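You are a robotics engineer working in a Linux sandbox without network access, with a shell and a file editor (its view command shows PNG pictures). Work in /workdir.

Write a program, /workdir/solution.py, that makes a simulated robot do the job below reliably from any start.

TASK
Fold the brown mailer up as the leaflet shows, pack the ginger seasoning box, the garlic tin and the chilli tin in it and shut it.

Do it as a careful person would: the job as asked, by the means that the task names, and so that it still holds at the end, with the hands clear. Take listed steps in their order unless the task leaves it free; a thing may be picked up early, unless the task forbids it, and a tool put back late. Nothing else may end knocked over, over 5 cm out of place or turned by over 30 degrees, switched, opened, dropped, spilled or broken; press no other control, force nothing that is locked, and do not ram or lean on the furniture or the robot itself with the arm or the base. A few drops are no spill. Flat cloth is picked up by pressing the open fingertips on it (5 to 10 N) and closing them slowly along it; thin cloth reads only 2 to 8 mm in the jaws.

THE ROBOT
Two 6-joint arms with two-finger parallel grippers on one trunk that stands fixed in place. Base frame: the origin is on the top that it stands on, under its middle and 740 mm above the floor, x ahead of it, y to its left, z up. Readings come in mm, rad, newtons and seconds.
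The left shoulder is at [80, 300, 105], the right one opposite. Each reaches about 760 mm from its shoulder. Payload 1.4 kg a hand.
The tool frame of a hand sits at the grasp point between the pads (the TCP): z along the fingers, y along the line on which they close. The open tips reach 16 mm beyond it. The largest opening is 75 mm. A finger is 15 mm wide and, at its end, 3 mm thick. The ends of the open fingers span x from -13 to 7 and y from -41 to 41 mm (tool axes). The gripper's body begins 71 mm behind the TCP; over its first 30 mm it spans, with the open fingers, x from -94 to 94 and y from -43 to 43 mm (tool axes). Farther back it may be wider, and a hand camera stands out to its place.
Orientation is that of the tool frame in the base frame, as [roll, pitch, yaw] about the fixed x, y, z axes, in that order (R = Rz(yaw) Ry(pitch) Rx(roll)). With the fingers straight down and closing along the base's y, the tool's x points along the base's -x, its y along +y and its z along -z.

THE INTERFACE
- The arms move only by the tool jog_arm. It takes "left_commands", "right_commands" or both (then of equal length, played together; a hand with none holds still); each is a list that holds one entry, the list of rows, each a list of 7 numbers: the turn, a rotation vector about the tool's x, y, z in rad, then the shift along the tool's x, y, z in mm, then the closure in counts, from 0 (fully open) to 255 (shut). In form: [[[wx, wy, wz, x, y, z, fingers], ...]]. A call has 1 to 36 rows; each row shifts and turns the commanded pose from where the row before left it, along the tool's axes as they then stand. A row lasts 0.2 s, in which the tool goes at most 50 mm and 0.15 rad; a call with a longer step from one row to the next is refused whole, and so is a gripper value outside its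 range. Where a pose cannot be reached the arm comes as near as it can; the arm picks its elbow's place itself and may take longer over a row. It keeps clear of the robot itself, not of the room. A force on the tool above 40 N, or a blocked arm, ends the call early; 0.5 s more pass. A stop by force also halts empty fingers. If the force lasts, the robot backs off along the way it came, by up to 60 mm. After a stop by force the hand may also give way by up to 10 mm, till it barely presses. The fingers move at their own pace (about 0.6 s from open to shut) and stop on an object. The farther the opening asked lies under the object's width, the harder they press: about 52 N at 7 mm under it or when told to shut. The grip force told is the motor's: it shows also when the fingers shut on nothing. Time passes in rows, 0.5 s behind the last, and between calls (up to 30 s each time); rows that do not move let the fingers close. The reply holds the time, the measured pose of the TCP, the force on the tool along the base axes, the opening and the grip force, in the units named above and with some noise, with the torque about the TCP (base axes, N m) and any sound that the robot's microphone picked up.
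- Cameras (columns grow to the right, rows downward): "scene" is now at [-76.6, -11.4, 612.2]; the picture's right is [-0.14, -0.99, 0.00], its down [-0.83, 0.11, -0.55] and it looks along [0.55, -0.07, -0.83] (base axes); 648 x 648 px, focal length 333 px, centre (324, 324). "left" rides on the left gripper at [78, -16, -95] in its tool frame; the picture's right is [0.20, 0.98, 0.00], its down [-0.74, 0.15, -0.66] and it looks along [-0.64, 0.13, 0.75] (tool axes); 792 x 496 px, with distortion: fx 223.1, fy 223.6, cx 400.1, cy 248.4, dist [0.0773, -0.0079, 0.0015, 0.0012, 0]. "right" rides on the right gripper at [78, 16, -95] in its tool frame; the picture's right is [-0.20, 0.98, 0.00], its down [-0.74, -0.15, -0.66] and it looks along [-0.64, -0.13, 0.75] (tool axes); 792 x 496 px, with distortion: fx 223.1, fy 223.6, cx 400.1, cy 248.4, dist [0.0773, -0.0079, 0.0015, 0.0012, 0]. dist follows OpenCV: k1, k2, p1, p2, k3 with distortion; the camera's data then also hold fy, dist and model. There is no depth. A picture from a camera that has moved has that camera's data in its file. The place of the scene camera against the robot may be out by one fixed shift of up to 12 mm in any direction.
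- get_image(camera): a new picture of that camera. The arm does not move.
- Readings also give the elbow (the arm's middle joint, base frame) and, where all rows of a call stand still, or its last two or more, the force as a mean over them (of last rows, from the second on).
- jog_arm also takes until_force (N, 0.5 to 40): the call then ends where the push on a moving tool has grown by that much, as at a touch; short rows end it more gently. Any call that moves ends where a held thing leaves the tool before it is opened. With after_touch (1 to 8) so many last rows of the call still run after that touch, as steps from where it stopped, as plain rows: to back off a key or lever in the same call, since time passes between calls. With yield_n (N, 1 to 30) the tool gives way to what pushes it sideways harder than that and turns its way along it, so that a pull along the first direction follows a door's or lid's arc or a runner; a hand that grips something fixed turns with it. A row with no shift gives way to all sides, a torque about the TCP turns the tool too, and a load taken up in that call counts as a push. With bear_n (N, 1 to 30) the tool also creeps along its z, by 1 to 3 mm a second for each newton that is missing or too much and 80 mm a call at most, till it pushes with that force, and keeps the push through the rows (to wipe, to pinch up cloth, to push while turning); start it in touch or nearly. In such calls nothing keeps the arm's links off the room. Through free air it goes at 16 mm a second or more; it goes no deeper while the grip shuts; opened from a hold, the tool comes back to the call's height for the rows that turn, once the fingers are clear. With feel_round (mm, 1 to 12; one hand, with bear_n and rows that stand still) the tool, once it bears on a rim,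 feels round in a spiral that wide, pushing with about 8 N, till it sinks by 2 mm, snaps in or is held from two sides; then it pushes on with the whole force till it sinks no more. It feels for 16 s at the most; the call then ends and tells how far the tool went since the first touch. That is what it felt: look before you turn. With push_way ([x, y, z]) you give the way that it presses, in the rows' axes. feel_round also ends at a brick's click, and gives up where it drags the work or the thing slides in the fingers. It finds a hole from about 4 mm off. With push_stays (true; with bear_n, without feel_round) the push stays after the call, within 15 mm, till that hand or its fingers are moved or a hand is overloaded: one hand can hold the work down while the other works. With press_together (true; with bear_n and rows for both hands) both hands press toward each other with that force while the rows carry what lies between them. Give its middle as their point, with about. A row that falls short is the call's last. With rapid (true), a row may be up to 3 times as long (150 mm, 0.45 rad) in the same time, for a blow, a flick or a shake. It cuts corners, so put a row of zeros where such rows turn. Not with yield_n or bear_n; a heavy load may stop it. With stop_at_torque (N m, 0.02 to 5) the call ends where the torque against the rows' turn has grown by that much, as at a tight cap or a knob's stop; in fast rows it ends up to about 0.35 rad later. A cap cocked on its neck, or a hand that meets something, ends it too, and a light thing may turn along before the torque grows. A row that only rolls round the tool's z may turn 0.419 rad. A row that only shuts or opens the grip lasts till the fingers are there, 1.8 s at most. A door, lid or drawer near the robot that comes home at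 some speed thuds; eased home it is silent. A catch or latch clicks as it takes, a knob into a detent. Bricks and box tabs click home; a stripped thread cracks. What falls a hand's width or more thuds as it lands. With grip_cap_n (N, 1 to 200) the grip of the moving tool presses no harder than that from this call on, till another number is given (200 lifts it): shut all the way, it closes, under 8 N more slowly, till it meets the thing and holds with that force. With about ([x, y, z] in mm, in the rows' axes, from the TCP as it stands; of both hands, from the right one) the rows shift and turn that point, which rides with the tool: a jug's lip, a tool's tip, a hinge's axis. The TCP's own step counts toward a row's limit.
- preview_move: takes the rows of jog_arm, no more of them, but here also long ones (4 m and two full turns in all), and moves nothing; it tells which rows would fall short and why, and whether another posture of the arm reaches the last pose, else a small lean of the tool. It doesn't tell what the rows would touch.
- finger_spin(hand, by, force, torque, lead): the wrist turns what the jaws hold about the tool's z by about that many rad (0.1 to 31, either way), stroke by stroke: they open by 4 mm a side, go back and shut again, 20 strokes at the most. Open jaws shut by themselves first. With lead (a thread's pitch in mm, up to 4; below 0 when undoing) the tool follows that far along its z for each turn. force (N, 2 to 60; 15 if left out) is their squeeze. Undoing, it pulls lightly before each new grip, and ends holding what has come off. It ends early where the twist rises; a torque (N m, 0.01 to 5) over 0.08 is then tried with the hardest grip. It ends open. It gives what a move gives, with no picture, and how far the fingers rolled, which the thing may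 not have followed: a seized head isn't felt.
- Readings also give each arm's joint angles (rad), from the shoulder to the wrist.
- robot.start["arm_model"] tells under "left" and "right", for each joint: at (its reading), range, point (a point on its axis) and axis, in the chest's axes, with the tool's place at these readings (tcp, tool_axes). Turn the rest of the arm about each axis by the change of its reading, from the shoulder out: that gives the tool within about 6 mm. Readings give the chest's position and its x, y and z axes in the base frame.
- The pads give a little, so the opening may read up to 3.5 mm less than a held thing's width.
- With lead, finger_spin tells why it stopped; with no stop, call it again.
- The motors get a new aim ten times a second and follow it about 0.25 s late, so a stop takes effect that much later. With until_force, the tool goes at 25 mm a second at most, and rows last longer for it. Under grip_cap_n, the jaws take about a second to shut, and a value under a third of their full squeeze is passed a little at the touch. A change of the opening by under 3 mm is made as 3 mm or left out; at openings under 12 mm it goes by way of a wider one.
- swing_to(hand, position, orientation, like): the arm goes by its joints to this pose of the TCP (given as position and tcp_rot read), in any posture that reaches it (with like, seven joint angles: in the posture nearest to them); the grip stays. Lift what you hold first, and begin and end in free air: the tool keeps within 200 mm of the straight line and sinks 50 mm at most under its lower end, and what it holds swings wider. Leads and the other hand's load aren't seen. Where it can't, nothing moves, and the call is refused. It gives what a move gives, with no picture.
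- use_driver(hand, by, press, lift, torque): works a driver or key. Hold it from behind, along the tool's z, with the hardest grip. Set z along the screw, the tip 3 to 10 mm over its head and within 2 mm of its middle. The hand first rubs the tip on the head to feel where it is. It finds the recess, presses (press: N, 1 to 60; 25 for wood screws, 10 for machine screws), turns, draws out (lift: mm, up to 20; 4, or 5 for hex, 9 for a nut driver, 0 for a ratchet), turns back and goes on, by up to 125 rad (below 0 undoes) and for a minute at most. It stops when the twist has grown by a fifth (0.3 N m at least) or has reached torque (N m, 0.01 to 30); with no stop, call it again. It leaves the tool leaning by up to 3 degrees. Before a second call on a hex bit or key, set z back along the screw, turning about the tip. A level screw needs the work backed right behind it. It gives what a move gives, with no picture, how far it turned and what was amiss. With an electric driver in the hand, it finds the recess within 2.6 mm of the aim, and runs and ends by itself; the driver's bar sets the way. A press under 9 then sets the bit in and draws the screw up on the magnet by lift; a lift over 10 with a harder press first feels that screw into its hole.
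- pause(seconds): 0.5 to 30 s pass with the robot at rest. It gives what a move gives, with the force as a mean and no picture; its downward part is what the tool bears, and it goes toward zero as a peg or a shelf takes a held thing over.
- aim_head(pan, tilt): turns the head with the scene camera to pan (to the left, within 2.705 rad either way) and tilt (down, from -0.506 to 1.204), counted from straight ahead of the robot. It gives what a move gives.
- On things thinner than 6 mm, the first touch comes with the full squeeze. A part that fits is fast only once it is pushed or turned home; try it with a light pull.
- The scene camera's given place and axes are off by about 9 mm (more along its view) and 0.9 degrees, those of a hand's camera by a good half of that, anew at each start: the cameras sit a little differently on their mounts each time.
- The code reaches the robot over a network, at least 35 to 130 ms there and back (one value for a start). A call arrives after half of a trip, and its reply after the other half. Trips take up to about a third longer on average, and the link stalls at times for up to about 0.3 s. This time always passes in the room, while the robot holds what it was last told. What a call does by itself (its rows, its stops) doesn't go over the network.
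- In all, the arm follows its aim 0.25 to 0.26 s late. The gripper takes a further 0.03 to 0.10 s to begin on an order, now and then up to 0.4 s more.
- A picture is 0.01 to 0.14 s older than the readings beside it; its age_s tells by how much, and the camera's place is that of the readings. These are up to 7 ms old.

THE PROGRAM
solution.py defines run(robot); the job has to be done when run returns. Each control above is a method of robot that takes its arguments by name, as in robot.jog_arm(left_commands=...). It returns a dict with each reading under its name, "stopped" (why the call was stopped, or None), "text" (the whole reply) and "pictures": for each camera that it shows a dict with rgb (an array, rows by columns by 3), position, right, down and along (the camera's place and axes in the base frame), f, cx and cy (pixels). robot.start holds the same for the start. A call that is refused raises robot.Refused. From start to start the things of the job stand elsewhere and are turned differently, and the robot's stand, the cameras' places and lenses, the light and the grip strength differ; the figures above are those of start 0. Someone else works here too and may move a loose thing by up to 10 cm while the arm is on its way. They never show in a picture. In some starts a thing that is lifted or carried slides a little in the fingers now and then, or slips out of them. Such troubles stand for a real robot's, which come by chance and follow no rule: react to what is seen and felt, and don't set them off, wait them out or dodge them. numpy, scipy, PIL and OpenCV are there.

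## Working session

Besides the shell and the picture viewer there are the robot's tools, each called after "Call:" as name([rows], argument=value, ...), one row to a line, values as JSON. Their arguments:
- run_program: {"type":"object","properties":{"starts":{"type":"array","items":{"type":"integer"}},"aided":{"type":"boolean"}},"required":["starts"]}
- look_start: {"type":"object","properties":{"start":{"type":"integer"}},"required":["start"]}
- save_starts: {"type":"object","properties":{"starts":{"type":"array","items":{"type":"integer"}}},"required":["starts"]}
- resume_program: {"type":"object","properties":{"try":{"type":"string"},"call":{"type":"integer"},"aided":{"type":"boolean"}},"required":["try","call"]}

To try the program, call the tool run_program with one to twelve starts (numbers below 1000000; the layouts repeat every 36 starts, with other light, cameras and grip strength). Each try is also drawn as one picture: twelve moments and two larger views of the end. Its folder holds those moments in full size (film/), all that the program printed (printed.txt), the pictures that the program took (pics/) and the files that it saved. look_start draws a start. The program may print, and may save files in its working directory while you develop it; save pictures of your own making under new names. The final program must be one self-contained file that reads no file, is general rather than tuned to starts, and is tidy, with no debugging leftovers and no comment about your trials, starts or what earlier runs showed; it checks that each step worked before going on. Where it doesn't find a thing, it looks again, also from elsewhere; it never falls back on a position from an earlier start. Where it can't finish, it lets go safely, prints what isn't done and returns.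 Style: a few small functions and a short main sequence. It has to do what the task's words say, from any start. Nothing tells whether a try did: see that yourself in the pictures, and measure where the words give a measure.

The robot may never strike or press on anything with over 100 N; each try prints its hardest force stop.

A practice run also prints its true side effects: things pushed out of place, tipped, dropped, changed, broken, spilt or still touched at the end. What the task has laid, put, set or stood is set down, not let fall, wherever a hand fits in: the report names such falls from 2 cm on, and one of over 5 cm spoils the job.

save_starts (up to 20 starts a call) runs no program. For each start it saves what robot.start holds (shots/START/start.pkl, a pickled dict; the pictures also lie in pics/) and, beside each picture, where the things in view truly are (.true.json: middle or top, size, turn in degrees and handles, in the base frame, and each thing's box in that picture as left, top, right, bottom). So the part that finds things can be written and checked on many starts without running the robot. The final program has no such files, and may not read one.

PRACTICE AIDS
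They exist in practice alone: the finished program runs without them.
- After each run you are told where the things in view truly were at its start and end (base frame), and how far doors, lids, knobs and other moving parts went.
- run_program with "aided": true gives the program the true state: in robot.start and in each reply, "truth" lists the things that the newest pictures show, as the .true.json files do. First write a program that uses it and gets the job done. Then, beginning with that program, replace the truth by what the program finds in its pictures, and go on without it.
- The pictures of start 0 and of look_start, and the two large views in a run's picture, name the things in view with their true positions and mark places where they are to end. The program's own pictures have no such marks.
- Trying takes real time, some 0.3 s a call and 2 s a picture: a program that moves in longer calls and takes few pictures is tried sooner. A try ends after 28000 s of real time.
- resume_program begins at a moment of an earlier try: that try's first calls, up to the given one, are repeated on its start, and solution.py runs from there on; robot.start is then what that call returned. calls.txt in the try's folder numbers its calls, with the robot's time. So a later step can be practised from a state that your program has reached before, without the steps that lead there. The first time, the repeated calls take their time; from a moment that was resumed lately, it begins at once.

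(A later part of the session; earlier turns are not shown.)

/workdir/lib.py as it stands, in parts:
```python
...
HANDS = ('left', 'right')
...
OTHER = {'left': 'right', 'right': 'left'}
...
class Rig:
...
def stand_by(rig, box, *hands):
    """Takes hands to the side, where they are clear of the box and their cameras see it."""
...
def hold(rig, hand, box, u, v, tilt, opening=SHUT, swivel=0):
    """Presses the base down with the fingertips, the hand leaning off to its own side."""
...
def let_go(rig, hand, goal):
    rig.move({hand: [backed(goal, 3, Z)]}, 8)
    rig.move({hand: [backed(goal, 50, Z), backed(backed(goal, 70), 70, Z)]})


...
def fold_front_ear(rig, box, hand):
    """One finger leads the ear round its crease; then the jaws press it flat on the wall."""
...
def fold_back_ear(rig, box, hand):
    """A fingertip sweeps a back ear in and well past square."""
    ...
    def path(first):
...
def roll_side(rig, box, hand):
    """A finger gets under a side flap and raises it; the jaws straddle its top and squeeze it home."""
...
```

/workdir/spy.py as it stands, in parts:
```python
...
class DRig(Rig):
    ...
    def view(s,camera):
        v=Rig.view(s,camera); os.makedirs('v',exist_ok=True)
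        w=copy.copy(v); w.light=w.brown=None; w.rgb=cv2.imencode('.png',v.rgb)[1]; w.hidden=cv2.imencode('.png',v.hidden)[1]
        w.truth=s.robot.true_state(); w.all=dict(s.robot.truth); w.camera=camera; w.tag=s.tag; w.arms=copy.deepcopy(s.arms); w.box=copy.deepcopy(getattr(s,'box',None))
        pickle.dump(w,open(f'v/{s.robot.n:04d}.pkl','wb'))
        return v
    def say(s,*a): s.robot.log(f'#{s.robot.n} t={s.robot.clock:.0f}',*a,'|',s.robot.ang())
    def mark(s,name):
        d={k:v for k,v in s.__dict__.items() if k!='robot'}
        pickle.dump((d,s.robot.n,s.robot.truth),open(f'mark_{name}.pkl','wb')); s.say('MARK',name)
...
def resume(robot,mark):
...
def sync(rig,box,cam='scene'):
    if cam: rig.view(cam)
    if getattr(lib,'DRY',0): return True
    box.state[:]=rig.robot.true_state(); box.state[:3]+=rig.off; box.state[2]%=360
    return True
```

View /workdir/out/a.png

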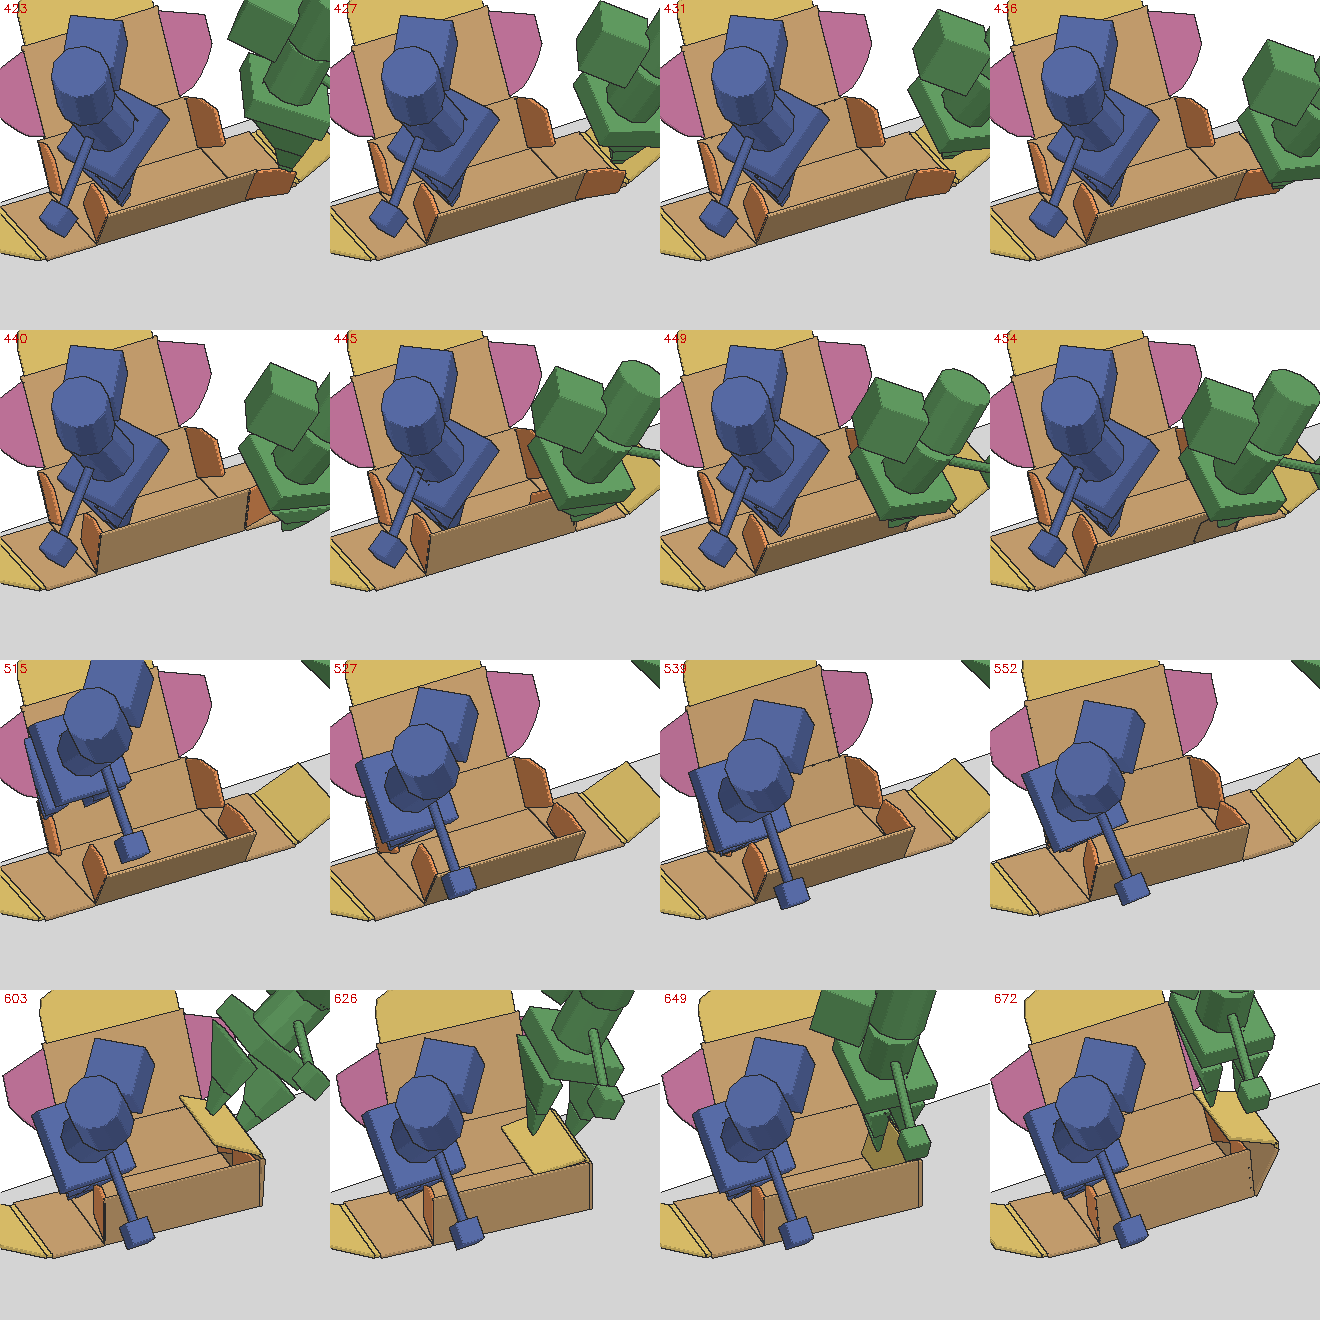

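```bash
cd /workdir; cat >> spy.py <<'E'
def stepwise(rig,pics=()):
    mv=DRig.move; n=[0]
    def move(paths,pace=30,**k):
        (h,gs),=paths.items()
        for x in gs:
            r=mv(rig,{h:[x]},pace,**k); n[0]+=1
            if n[0] in pics: rig.view('scene')
        return r
    rig.move=move
E
cat > solution.py <<'E'
import sys; sys.path.insert(0,'/workdir')
from spy import *
@guarded
def run(robot):
    rig=resume(robot,f'/workdir/runs/024_start20/mark_front.pkl'); box=rig.box; rig.loud=False; sync(rig,box)
    for h in HANDS:
        rig.tag='hold'; g=hold(rig,OTHER[h],box,10,30,35)
        sync(rig,box); rig.tag='be'; fold_back_ear(rig,box,h); sync(rig,box); rig.say('be'); rig.tag='fe'; rig.loud=True; fold_front_ear(rig,box,h); rig.loud=False
        let_go(rig,OTHER[h],g); stand_by(rig,box,*HANDS); sync(rig,box)
    rig.mark('ears'); rig.view('left'); rig.view('right')
    rig.tag='hold'; g=hold(rig,'left',box,10,40,35,swivel=25); sync(rig,box); rig.mark('held'); rig.tag='roll'; rig.loud=True
    stepwise(rig,(6,9,10,11,12,13)); roll_side(rig,box,'right'); sync(rig,box); rig.view('right'); rig.say('end')
E
python3 tools/dry.py 20 | tail -5
```

```text
dry time 108
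```

Call:
resume_program(try="024_start20", call=182, aided=true)

```text
start 20: the program ran to its end; ended at 504 s after 64 calls; force stops 0; side effects: kit box is still touched; picture: runs/025_start20/film.png
truly, at the start (base frame, mm): brown mailer middle [246.0, 115.0, 2.0], turned 105.0 degrees; ginger seasoning box middle [297.0, 403.0, 17.0], turned 33.0 degrees; brown mailer inside top [243.0, 114.0, 3.0], turned 105.0 degrees; garlic tin middle [248.0, 478.0, 17.0], turned 33.0 degrees; chilli tin middle [199.0, 553.0, 17.0], turned 33.0 degrees; brown mailer right front ear middle [300.0, 253.0, 2.0], turned to -0.0 degrees (shut 90.0, open 0.0); brown mailer front wall middle [331.0, 137.0, 2.0], turned to 0.0 degrees (shut 90.0, open 0.0); brown mailer right outer wall middle [213.0, 241.0, 2.0], turned to -0.0 degrees (shut 90.0, open 0.0); brown mailer right wall top middle [204.0, 274.0, 2.0], turned to 0.0 degrees (shut 90.0, open 0.0); brown mailer right inner wall middle [196.0, 307.0, 2.0], turned to 0.0 degrees (shut 90.0, open 0.0); white prep board middle [248.0, 478.0, 4.0], turned 33.0 degrees; brown mailer left inner wall middle [297.0, -78.0, 2.0], turned to 0.0 degrees (shut 90.0, open 0.0); brown mailer left wall top middle [288.0, -44.0, 2.0], turned to 0.0 degrees (shut 90.0, open 0.0); brown mailer left front ear middle [361.0, 21.0, 2.0], turned to -0.0 degrees (shut 90.0, open 0.0); brown mailer right back ear middle [132.0, 209.0, 2.0], turned to 0.0 degrees (shut 90.0, open 0.0); brown mailer left outer wall middle [280.0, -11.0, 2.0], turned to -0.0 degrees (shut 90.0, open 0.0)
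truly, at the end (base frame, mm): brown mailer middle [295.0, 2.0, 2.0], turned -89.0 degrees; ginger seasoning box middle [300.0, 404.0, 17.0], turned 34.0 degrees; brown mailer inside top [299.0, 2.0, 3.0], turned -89.0 degrees; garlic tin middle [250.0, 479.0, 17.0], turned 34.0 degrees; brown mailer front wall middle [236.0, 1.0, 33.0], turned to 83.9 degrees (shut 90.0, open 0.0); brown mailer left outer wall middle [293.0, 132.0, 2.0], turned to 0.1 degrees (shut 90.0, open 0.0); brown mailer left front ear middle [234.0, 121.0, 32.0], turned to 1.8 degrees (shut 90.0, open 0.0); brown mailer left back ear middle [349.0, 106.0, 40.0], turned to 72.1 degrees (shut 90.0, open 0.0); brown mailer right front ear middle [239.0, -119.0, 32.0], turned to 1.9 degrees (shut 90.0, open 0.0); brown mailer back wall middle [371.0, 3.0, 27.0], turned to 53.7 degrees (shut 90.0, open 0.0); brown mailer right back ear middle [352.0, -99.0, 40.0], turned to 73.2 degrees (shut 90.0, open 0.0); brown mailer left wall top middle [292.0, 167.0, 2.0], turned to 0.6 degrees (shut 90.0, open 0.0); brown mailer right outer wall middle [298.0, -128.0, 2.0], turned to 0.1 degrees (shut 90.0, open 0.0); brown mailer right wall top middle [299.0, -163.0, 3.0], turned to 19.5 degrees (shut 90.0, open 0.0); brown mailer right inner wall middle [299.0, -192.0, 21.0], turned to 12.8 degrees (shut 90.0, open 0.0); brown mailer right lid wing middle [424.0, -106.0, 97.0], turned to -0.5 degrees (shut 90.0, open 0.0)
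truly, parts that move: brown mailer right front ear turns from 90 (shut) to 0 (open) degrees: -0 at the start, -28.6 to 2 on the way, 1.9 at the end; brown mailer front wall turns from 90 (shut) to 0 (open) degrees: 0 at the start, 0 to 147 on the way, 83.9 at the end; brown mailer right outer wall turns from 90 (shut) to 0 (open) degrees: -0 at the start, -0.1 to 2.7 on the way, 0.1 at the end; brown mailer right wall top turns from 90 (shut) to 0 (open) degrees: 0 at the start, -0.4 to 40.7 on the way, 19.5 at the end; brown mailer right inner wall turns from 90 (shut) to 0 (open) degrees: 0 at the start, 0 to 32.6 on the way, 12.8 at the end; brown mailer left inner wall turns from 90 (shut) to 0 (open) degrees: 0 at the start, 0 to 11.1 on the way, 11.1 at the end; brown mailer left wall top turns from 90 (shut) to 0 (open) degrees: 0 at the start, -0.1 to 1.3 on the way, 0.6 at the end; brown mailer left front ear turns from 90 (shut) to 0 (open) degrees: -0 at the start, -28.6 to 1.9 on the way, 1.8 at the end
```

```bash
cd /workdir; cut -c1-190 runs/025_start20/log.txt | sed 's/ in[+-][=?]1[01]//g' | head -24
```

```text
#191 t=408 be | T(275,4,2)181 fr=84 ba=54 fe+=-11 fe-=-11 be-=72
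#192 fe L(185,129,89) e(1,-2,1) F(1,0,-1) g0  | T(275,4,2)181 fr=84 ba=54 fe+=-11 fe-=-11 be-?72
#193 fe L(215,70,30) e(-1,6,0) F(-1,0,1) g8  | T(277,3,2)180 fr=98 ba=54 fe+=-11 fe-=2 be-=72
#194 fe L(216,69,31) e(0,4,0) F(0,1,0) g0  | T(277,3,2)180 fr=94 ba=54 fe+=-11 fe-=2 be-=72
#195 fe L(227,123,103) e(2,-5,1) F(1,0,-1) g53  | T(286,3,2)174 fr=84 ba=55 fe+=-11 fe-=2 be-=72
#207 t=445 be | T(285,2,2)174 fr=84 ba=52 fe+?-11 be+=74 fe-=2 be-=72
#208 fe R(187,-121,88) e(2,0,0) F(0,0,-1) g0  | T(285,2,2)174 fr=84 ba=52 fe+=-11 be+?74 fe-=2 be-=72
#209 fe R(221,-64,29) e(-1,-7,-2) F(0,-1,-1) g8  | T(287,3,2)175 fr=97 ba=52 fe+=2 be+=73 fe-=2 be-=72
#210 fe R(222,-61,30) e(0,-4,-1) F(-1,0,-1) g0  | T(287,3,2)175 fr=93 ba=52 fe+=2 be+=73 fe-=2 be-=72
#211 fe R(228,-118,102) e(2,3,0) F(-1,0,-1) g53  | T(296,2,2)181 fr=84 ba=54 fe+=2 be+=73 fe-=2 be-=72
#215 t=463 MARK ears | T(295,2,2)181 fr?84 ba?54 fe+=2 be+=73 fe-=2 be-=72
#221 t=471 MARK held | T(295,2,2)181 fr=84 ba=54 fe+=2 be+=73 fe-=2 be-=72
#222 roll R(294,-251,69) e(1,-1,-1) F(0,0,2) g0  | T(295,2,2)181 fr=84 ba=54 fe+=2 be+?73 fe-=2 be-=72
#223 roll R(294,-250,7) e(1,-1,0) F(0,0,1) g0  | T(295,2,2)181 fr=84 ba=54 fe+=2 be+?73 fe-=2 be-=72
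#224 roll R(291,-213,5) e(-1,-2,-2) F(1,-3,-1) g0  | T(295,2,2)181 fr=84 ba=54 fe+=2 be+=73 to+=3 in+=16 fe-=2 be-=72
#225 roll R(292,-200,18) e(1,-5,-3) F(1,-10,5) g0  | T(295,2,2)181 fr=84 ba=54 fe+=2 be+=73 to+=8 in+=31 fe-=2 be-=72
#226 roll R(293,-191,37) e(1,-3,-6) F(0,-2,-3) g0  | T(295,2,2)181 fr=84 ba=54 fe+=2 be+=73 ou+=3 to+=20 in+=32 fe-=2 be-=72
#227 roll R(293,-179,57) e(2,-3,-5) F(0,-1,-2) g0  | T(295,2,2)181 fr=84 ba=54 fe+=2 be+=73 ou+=3 to+=41 in+=33 fe-=2 be-=72
#228 roll R(292,-161,77) e(2,0,-1) F(0,0,-1) g0  | T(295,2,2)181 fr=84 ba=54 fe+=2 be+=73 to+=20 in+=13 fe-=2 be-=72
#230 roll R(291,-154,70) e(1,0,0) F(2,-1,0) g60  | T(295,2,2)181 fr=84 ba=54 fe+=2 be+=73 to+=20 in+=13 fe-=2 be-=72
#231 roll R(289,-96,69) e(0,-1,-1) F(2,0,-1) g66  | T(295,2,2)181 fr=84 ba=54 fe+=2 be+=73 to+=20 in+=13 fe-=2 be-=72
#232 roll R(288,-81,70) e(0,0,-1) F(1,0,2) g49  | T(295,2,2)181 fr=84 ba=54 fe+=2 be+=73 to+=20 in+=13 fe-=2 be-=72
#234 roll R(289,-75,61) e(1,1,1) F(0,0,-1) g49  | T(295,2,2)181 fr=84 ba=54 fe+=2 be+=73 to+=20 in+=13 fe-=2 be-=72
#236 roll R(288,-76,47) e(1,0,-1) F(-1,-1,-1) g46  | T(295,2,2)181 fr=84 ba=54 fe+=2 be+=73 to+=20 in+=13 fe-=2 be-=72
```

```bash
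cd /workdir; cat > solution.py <<'E'
import sys; sys.path.insert(0,'/workdir')
from spy import *
@guarded
def run(robot):
    rig=resume(robot,f'/workdir/runs/024_start20/mark_front.pkl'); box=rig.box; rig.loud=False; sync(rig,box)
    h='left'; rig.tag='hold'; g=hold(rig,OTHER[h],box,10,30,35); sync(rig,box); rig.mark('held')
    rig.tag='fe'; rig.loud=True; stepwise(rig,(1,2,3,4,5)); fold_front_ear(rig,box,h)
E
python3 tools/dry.py 20 | tail -5
```

```text
dry time 22
```

Call:
resume_program(try="024_start20", call=182, aided=true)

```text
start 20: the program ran to its end; ended at 416 s after 23 calls; force stops 0; side effects: kit box is still touched; picture: runs/026_start20/film.png
truly, at the start (base frame, mm): brown mailer middle [246.0, 115.0, 2.0], turned 105.0 degrees; ginger seasoning box middle [297.0, 403.0, 17.0], turned 33.0 degrees; brown mailer inside top [243.0, 114.0, 3.0], turned 105.0 degrees; garlic tin middle [248.0, 478.0, 17.0], turned 33.0 degrees; chilli tin middle [199.0, 553.0, 17.0], turned 33.0 degrees; brown mailer right front ear middle [300.0, 253.0, 2.0], turned to -0.0 degrees (shut 90.0, open 0.0); brown mailer front wall middle [331.0, 137.0, 2.0], turned to 0.0 degrees (shut 90.0, open 0.0); brown mailer right outer wall middle [213.0, 241.0, 2.0], turned to -0.0 degrees (shut 90.0, open 0.0); brown mailer right wall top middle [204.0, 274.0, 2.0], turned to 0.0 degrees (shut 90.0, open 0.0); brown mailer right inner wall middle [196.0, 307.0, 2.0], turned to 0.0 degrees (shut 90.0, open 0.0); white prep board middle [248.0, 478.0, 4.0], turned 33.0 degrees; brown mailer left inner wall middle [297.0, -78.0, 2.0], turned to 0.0 degrees (shut 90.0, open 0.0); brown mailer left wall top middle [288.0, -44.0, 2.0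], turned to 0.0 degrees (shut 90.0, open 0.0); brown mailer left front ear middle [361.0, 21.0, 2.0], turned to -0.0 degrees (shut 90.0, open 0.0); brown mailer right back ear middle [132.0, 209.0, 2.0], turned to 0.0 degrees (shut 90.0, open 0.0); brown mailer left outer wall middle [280.0, -11.0, 2.0], turned to -0.0 degrees (shut 90.0, open 0.0)
truly, at the end (base frame, mm): brown mailer middle [286.0, 3.0, 2.0], turned -96.0 degrees; ginger seasoning box middle [300.0, 404.0, 17.0], turned 34.0 degrees; brown mailer inside top [290.0, 2.0, 3.0], turned -96.0 degrees; garlic tin middle [250.0, 479.0, 17.0], turned 34.0 degrees; chilli tin middle [200.0, 554.0, 17.0], turned 34.0 degrees; brown mailer front wall middle [227.0, 9.0, 33.0], turned to 84.0 degrees (shut 90.0, open 0.0); brown mailer left front ear middle [240.0, 128.0, 32.0], turned to 1.8 degrees (shut 90.0, open 0.0); brown mailer right outer wall middle [273.0, -127.0, 2.0], turned to 0.2 degrees (shut 90.0, open 0.0); brown mailer right front ear middle [210.0, -110.0, 31.0], turned to -11.0 degrees (shut 90.0, open 0.0); brown mailer back wall middle [356.0, -4.0, 30.0], turned to 65.0 degrees (shut 90.0, open 0.0); brown mailer right back ear middle [343.0, -124.0, 29.0], turned to -0.1 degrees (shut 90.0, open 0.0); brown mailer right wall top middle [270.0, -161.0, 2.0], turned to -0.4 degrees (shut 90.0, open 0.0); brown mailer left outer wall middle [300.0, 132.0, 2.0], turned to 0.2 degrees (shut 90.0, open 0.0); brown mailer left wall top middle [303.0, 167.0, 2.0], turned to 0.7 degrees (shut 90.0, open 0.0); brown mailer left inner wall middle [307.0, 200.0, 8.0], turned to 11.1 degrees (shut 90.0, open 0.0); brown mailer lid middle [392.0, -8.0, 109.0], turned to 0.6 degrees (shut 90.0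, open 0.0)
truly, parts that move: brown mailer right front ear turns from 90 (shut) to 0 (open) degrees: -0 at the start, -11 to -0 on the way, -11 at the end; brown mailer front wall turns from 90 (shut) to 0 (open) degrees: 0 at the start, 0 to 109.9 on the way, 84 at the end; brown mailer right outer wall turns from 90 (shut) to 0 (open) degrees: -0 at the start, -0 to 0.8 on the way, 0.2 at the end; brown mailer right wall top turns from 90 (shut) to 0 (open) degrees: 0 at the start, -0.4 to 0 on the way, -0.4 at the end; brown mailer right inner wall turns from 90 (shut) to 0 (open) degrees: 0 at the start, 0 to 10.3 on the way, 10.3 at the end; brown mailer left inner wall turns from 90 (shut) to 0 (open) degrees: 0 at the start, 0 to 11.1 on the way, 11.1 at the end; brown mailer left wall top turns from 90 (shut) to 0 (open) degrees: 0 at the start, -0.1 to 2.2 on the way, 0.7 at the end; brown mailer left front ear turns from 90 (shut) to 0 (open) degrees: -0 at the start, -11 to 14.8 on the way, 1.8 at the end
```

```bash
cd /workdir; ls; ls runs | tail -5; ls runs/026_start20 runs/026_start20/v 2>/dev/null | head -80
```

```text
__pycache__
cal
core.py
dev.py
lib.py
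lib0.py
out
pics
runs
shots
sim
solution.py
spy.py
src
start0
tools
023_start56
023_start57
024_start20
025_start20
026_start20
runs/026_start20:
calls.txt
film
film.png
log.txt
mark_held.pkl
pics
printed.txt
raw.pkl
solution.py
v

runs/026_start20/v:
0183.pkl
0187.pkl
0190.pkl
0192.pkl
0194.pkl
0196.pkl
0198.pkl
```

```bash
cd /workdir; cat runs/026_start20/log.txt | head -120; wc -l src/*.py spy.py sim/*.py tools/*.py
```

```text
#187 t=397 MARK held | T(275,4,2)181 fr=84 ba=67 fe+=-11 in+=10 fe-=-11 in-?11
#188 fe L(182,129,88) e(-1,-2,0) F(0,-1,1) g0  | T(275,4,2)181 fr=84 ba=67 fe+=-11 in+?10 fe-=-11 in-=11
#189 fe L(182,132,27) e(-1,1,0) F(-1,0,1) g0  | T(275,4,2)181 fr=84 ba=67 fe+=-11 in+?10 fe-=-11 in-=11
#191 fe L(205,131,29) e(1,0,-1) F(-2,1,-1) g14  | T(275,4,2)181 fr=91 ba=67 fe+=-11 in+?10 in-=11
#193 fe L(207,130,28) e(-9,6,-3) F(-5,3,3) g38  | T(275,4,2)181 fr=100 ba=67 fe+=-11 in+?10 fe-=15 in-=11
#195 fe L(205,122,26) e(-16,23,-5) F(-5,6,2) g48  | T(277,3,2)181 fr=105 ba=66 fe+=-11 in+?10 fe-=15 ou-=-2 to-=2 in-=11
#197 fe L(207,116,26) e(-14,41,-4) F(-4,14,9) g41  | T(277,3,3)181 t1 fr=107 ba=66 fe+=-11 in+?10 fe-=14 ou-=-2 to-=2 in-=11
#199 fe L(211,76,28) e(-7,12,-3) F(-3,3,0) g22  | T(277,3,2)180 fr=102 ba=66 fe+=-11 in+?10 in-=11
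#200 fe L(215,66,30) e(-1,2,-1) F(1,-2,0) g8  | T(277,3,2)180 fr=97 ba=66 fe+=-11 in+?10 in-=11
#201 fe L(216,66,30) e(-1,2,-1) F(1,0,0) g0  | T(277,3,2)180 fr=93 ba=66 fe+=-11 in+?10 in-=11
#202 fe L(210,68,31) e(-11,0,-1) F(-4,-1,-1) g42  | T(279,2,2)179 fr=108 ba=66 fe+=-11 in+?10 in-=11
#203 fe L(217,86,33) e(-8,-9,0) F(-4,-4,3) g55  | T(285,3,2)175 fr=110 ba=65 fe+=-11 in+?10 in-=11
#204 fe L(222,121,33) e(-2,-6,1) F(1,-2,2) g56  | T(286,3,2)174 fr=105 ba=65 fe+=-11 in+?10 fe-=6 in-=11
#205 fe L(226,123,102) e(2,-5,0) F(0,0,-1) g56  | T(286,3,2)174 fr=84 ba=65 fe+=-11 in+?10 fe-=2 in-=11
   60 src/a_geometry.py
  131 src/b_arm.py
  136 src/c_box.py
  180 src/d_view.py
  169 src/e_rig.py
  207 src/f_skills.py
    2 src/z_dev.py
  108 spy.py
  218 sim/replica.py
    2 tools/build.py
   21 tools/cam.py
    9 tools/crop.py
   43 tools/dry.py
   17 tools/m1.py
   16 tools/mont.py
   19 tools/side.py
   14 tools/top.py
   12 tools/tv.py
   30 tools/v.py
 1394 total
```

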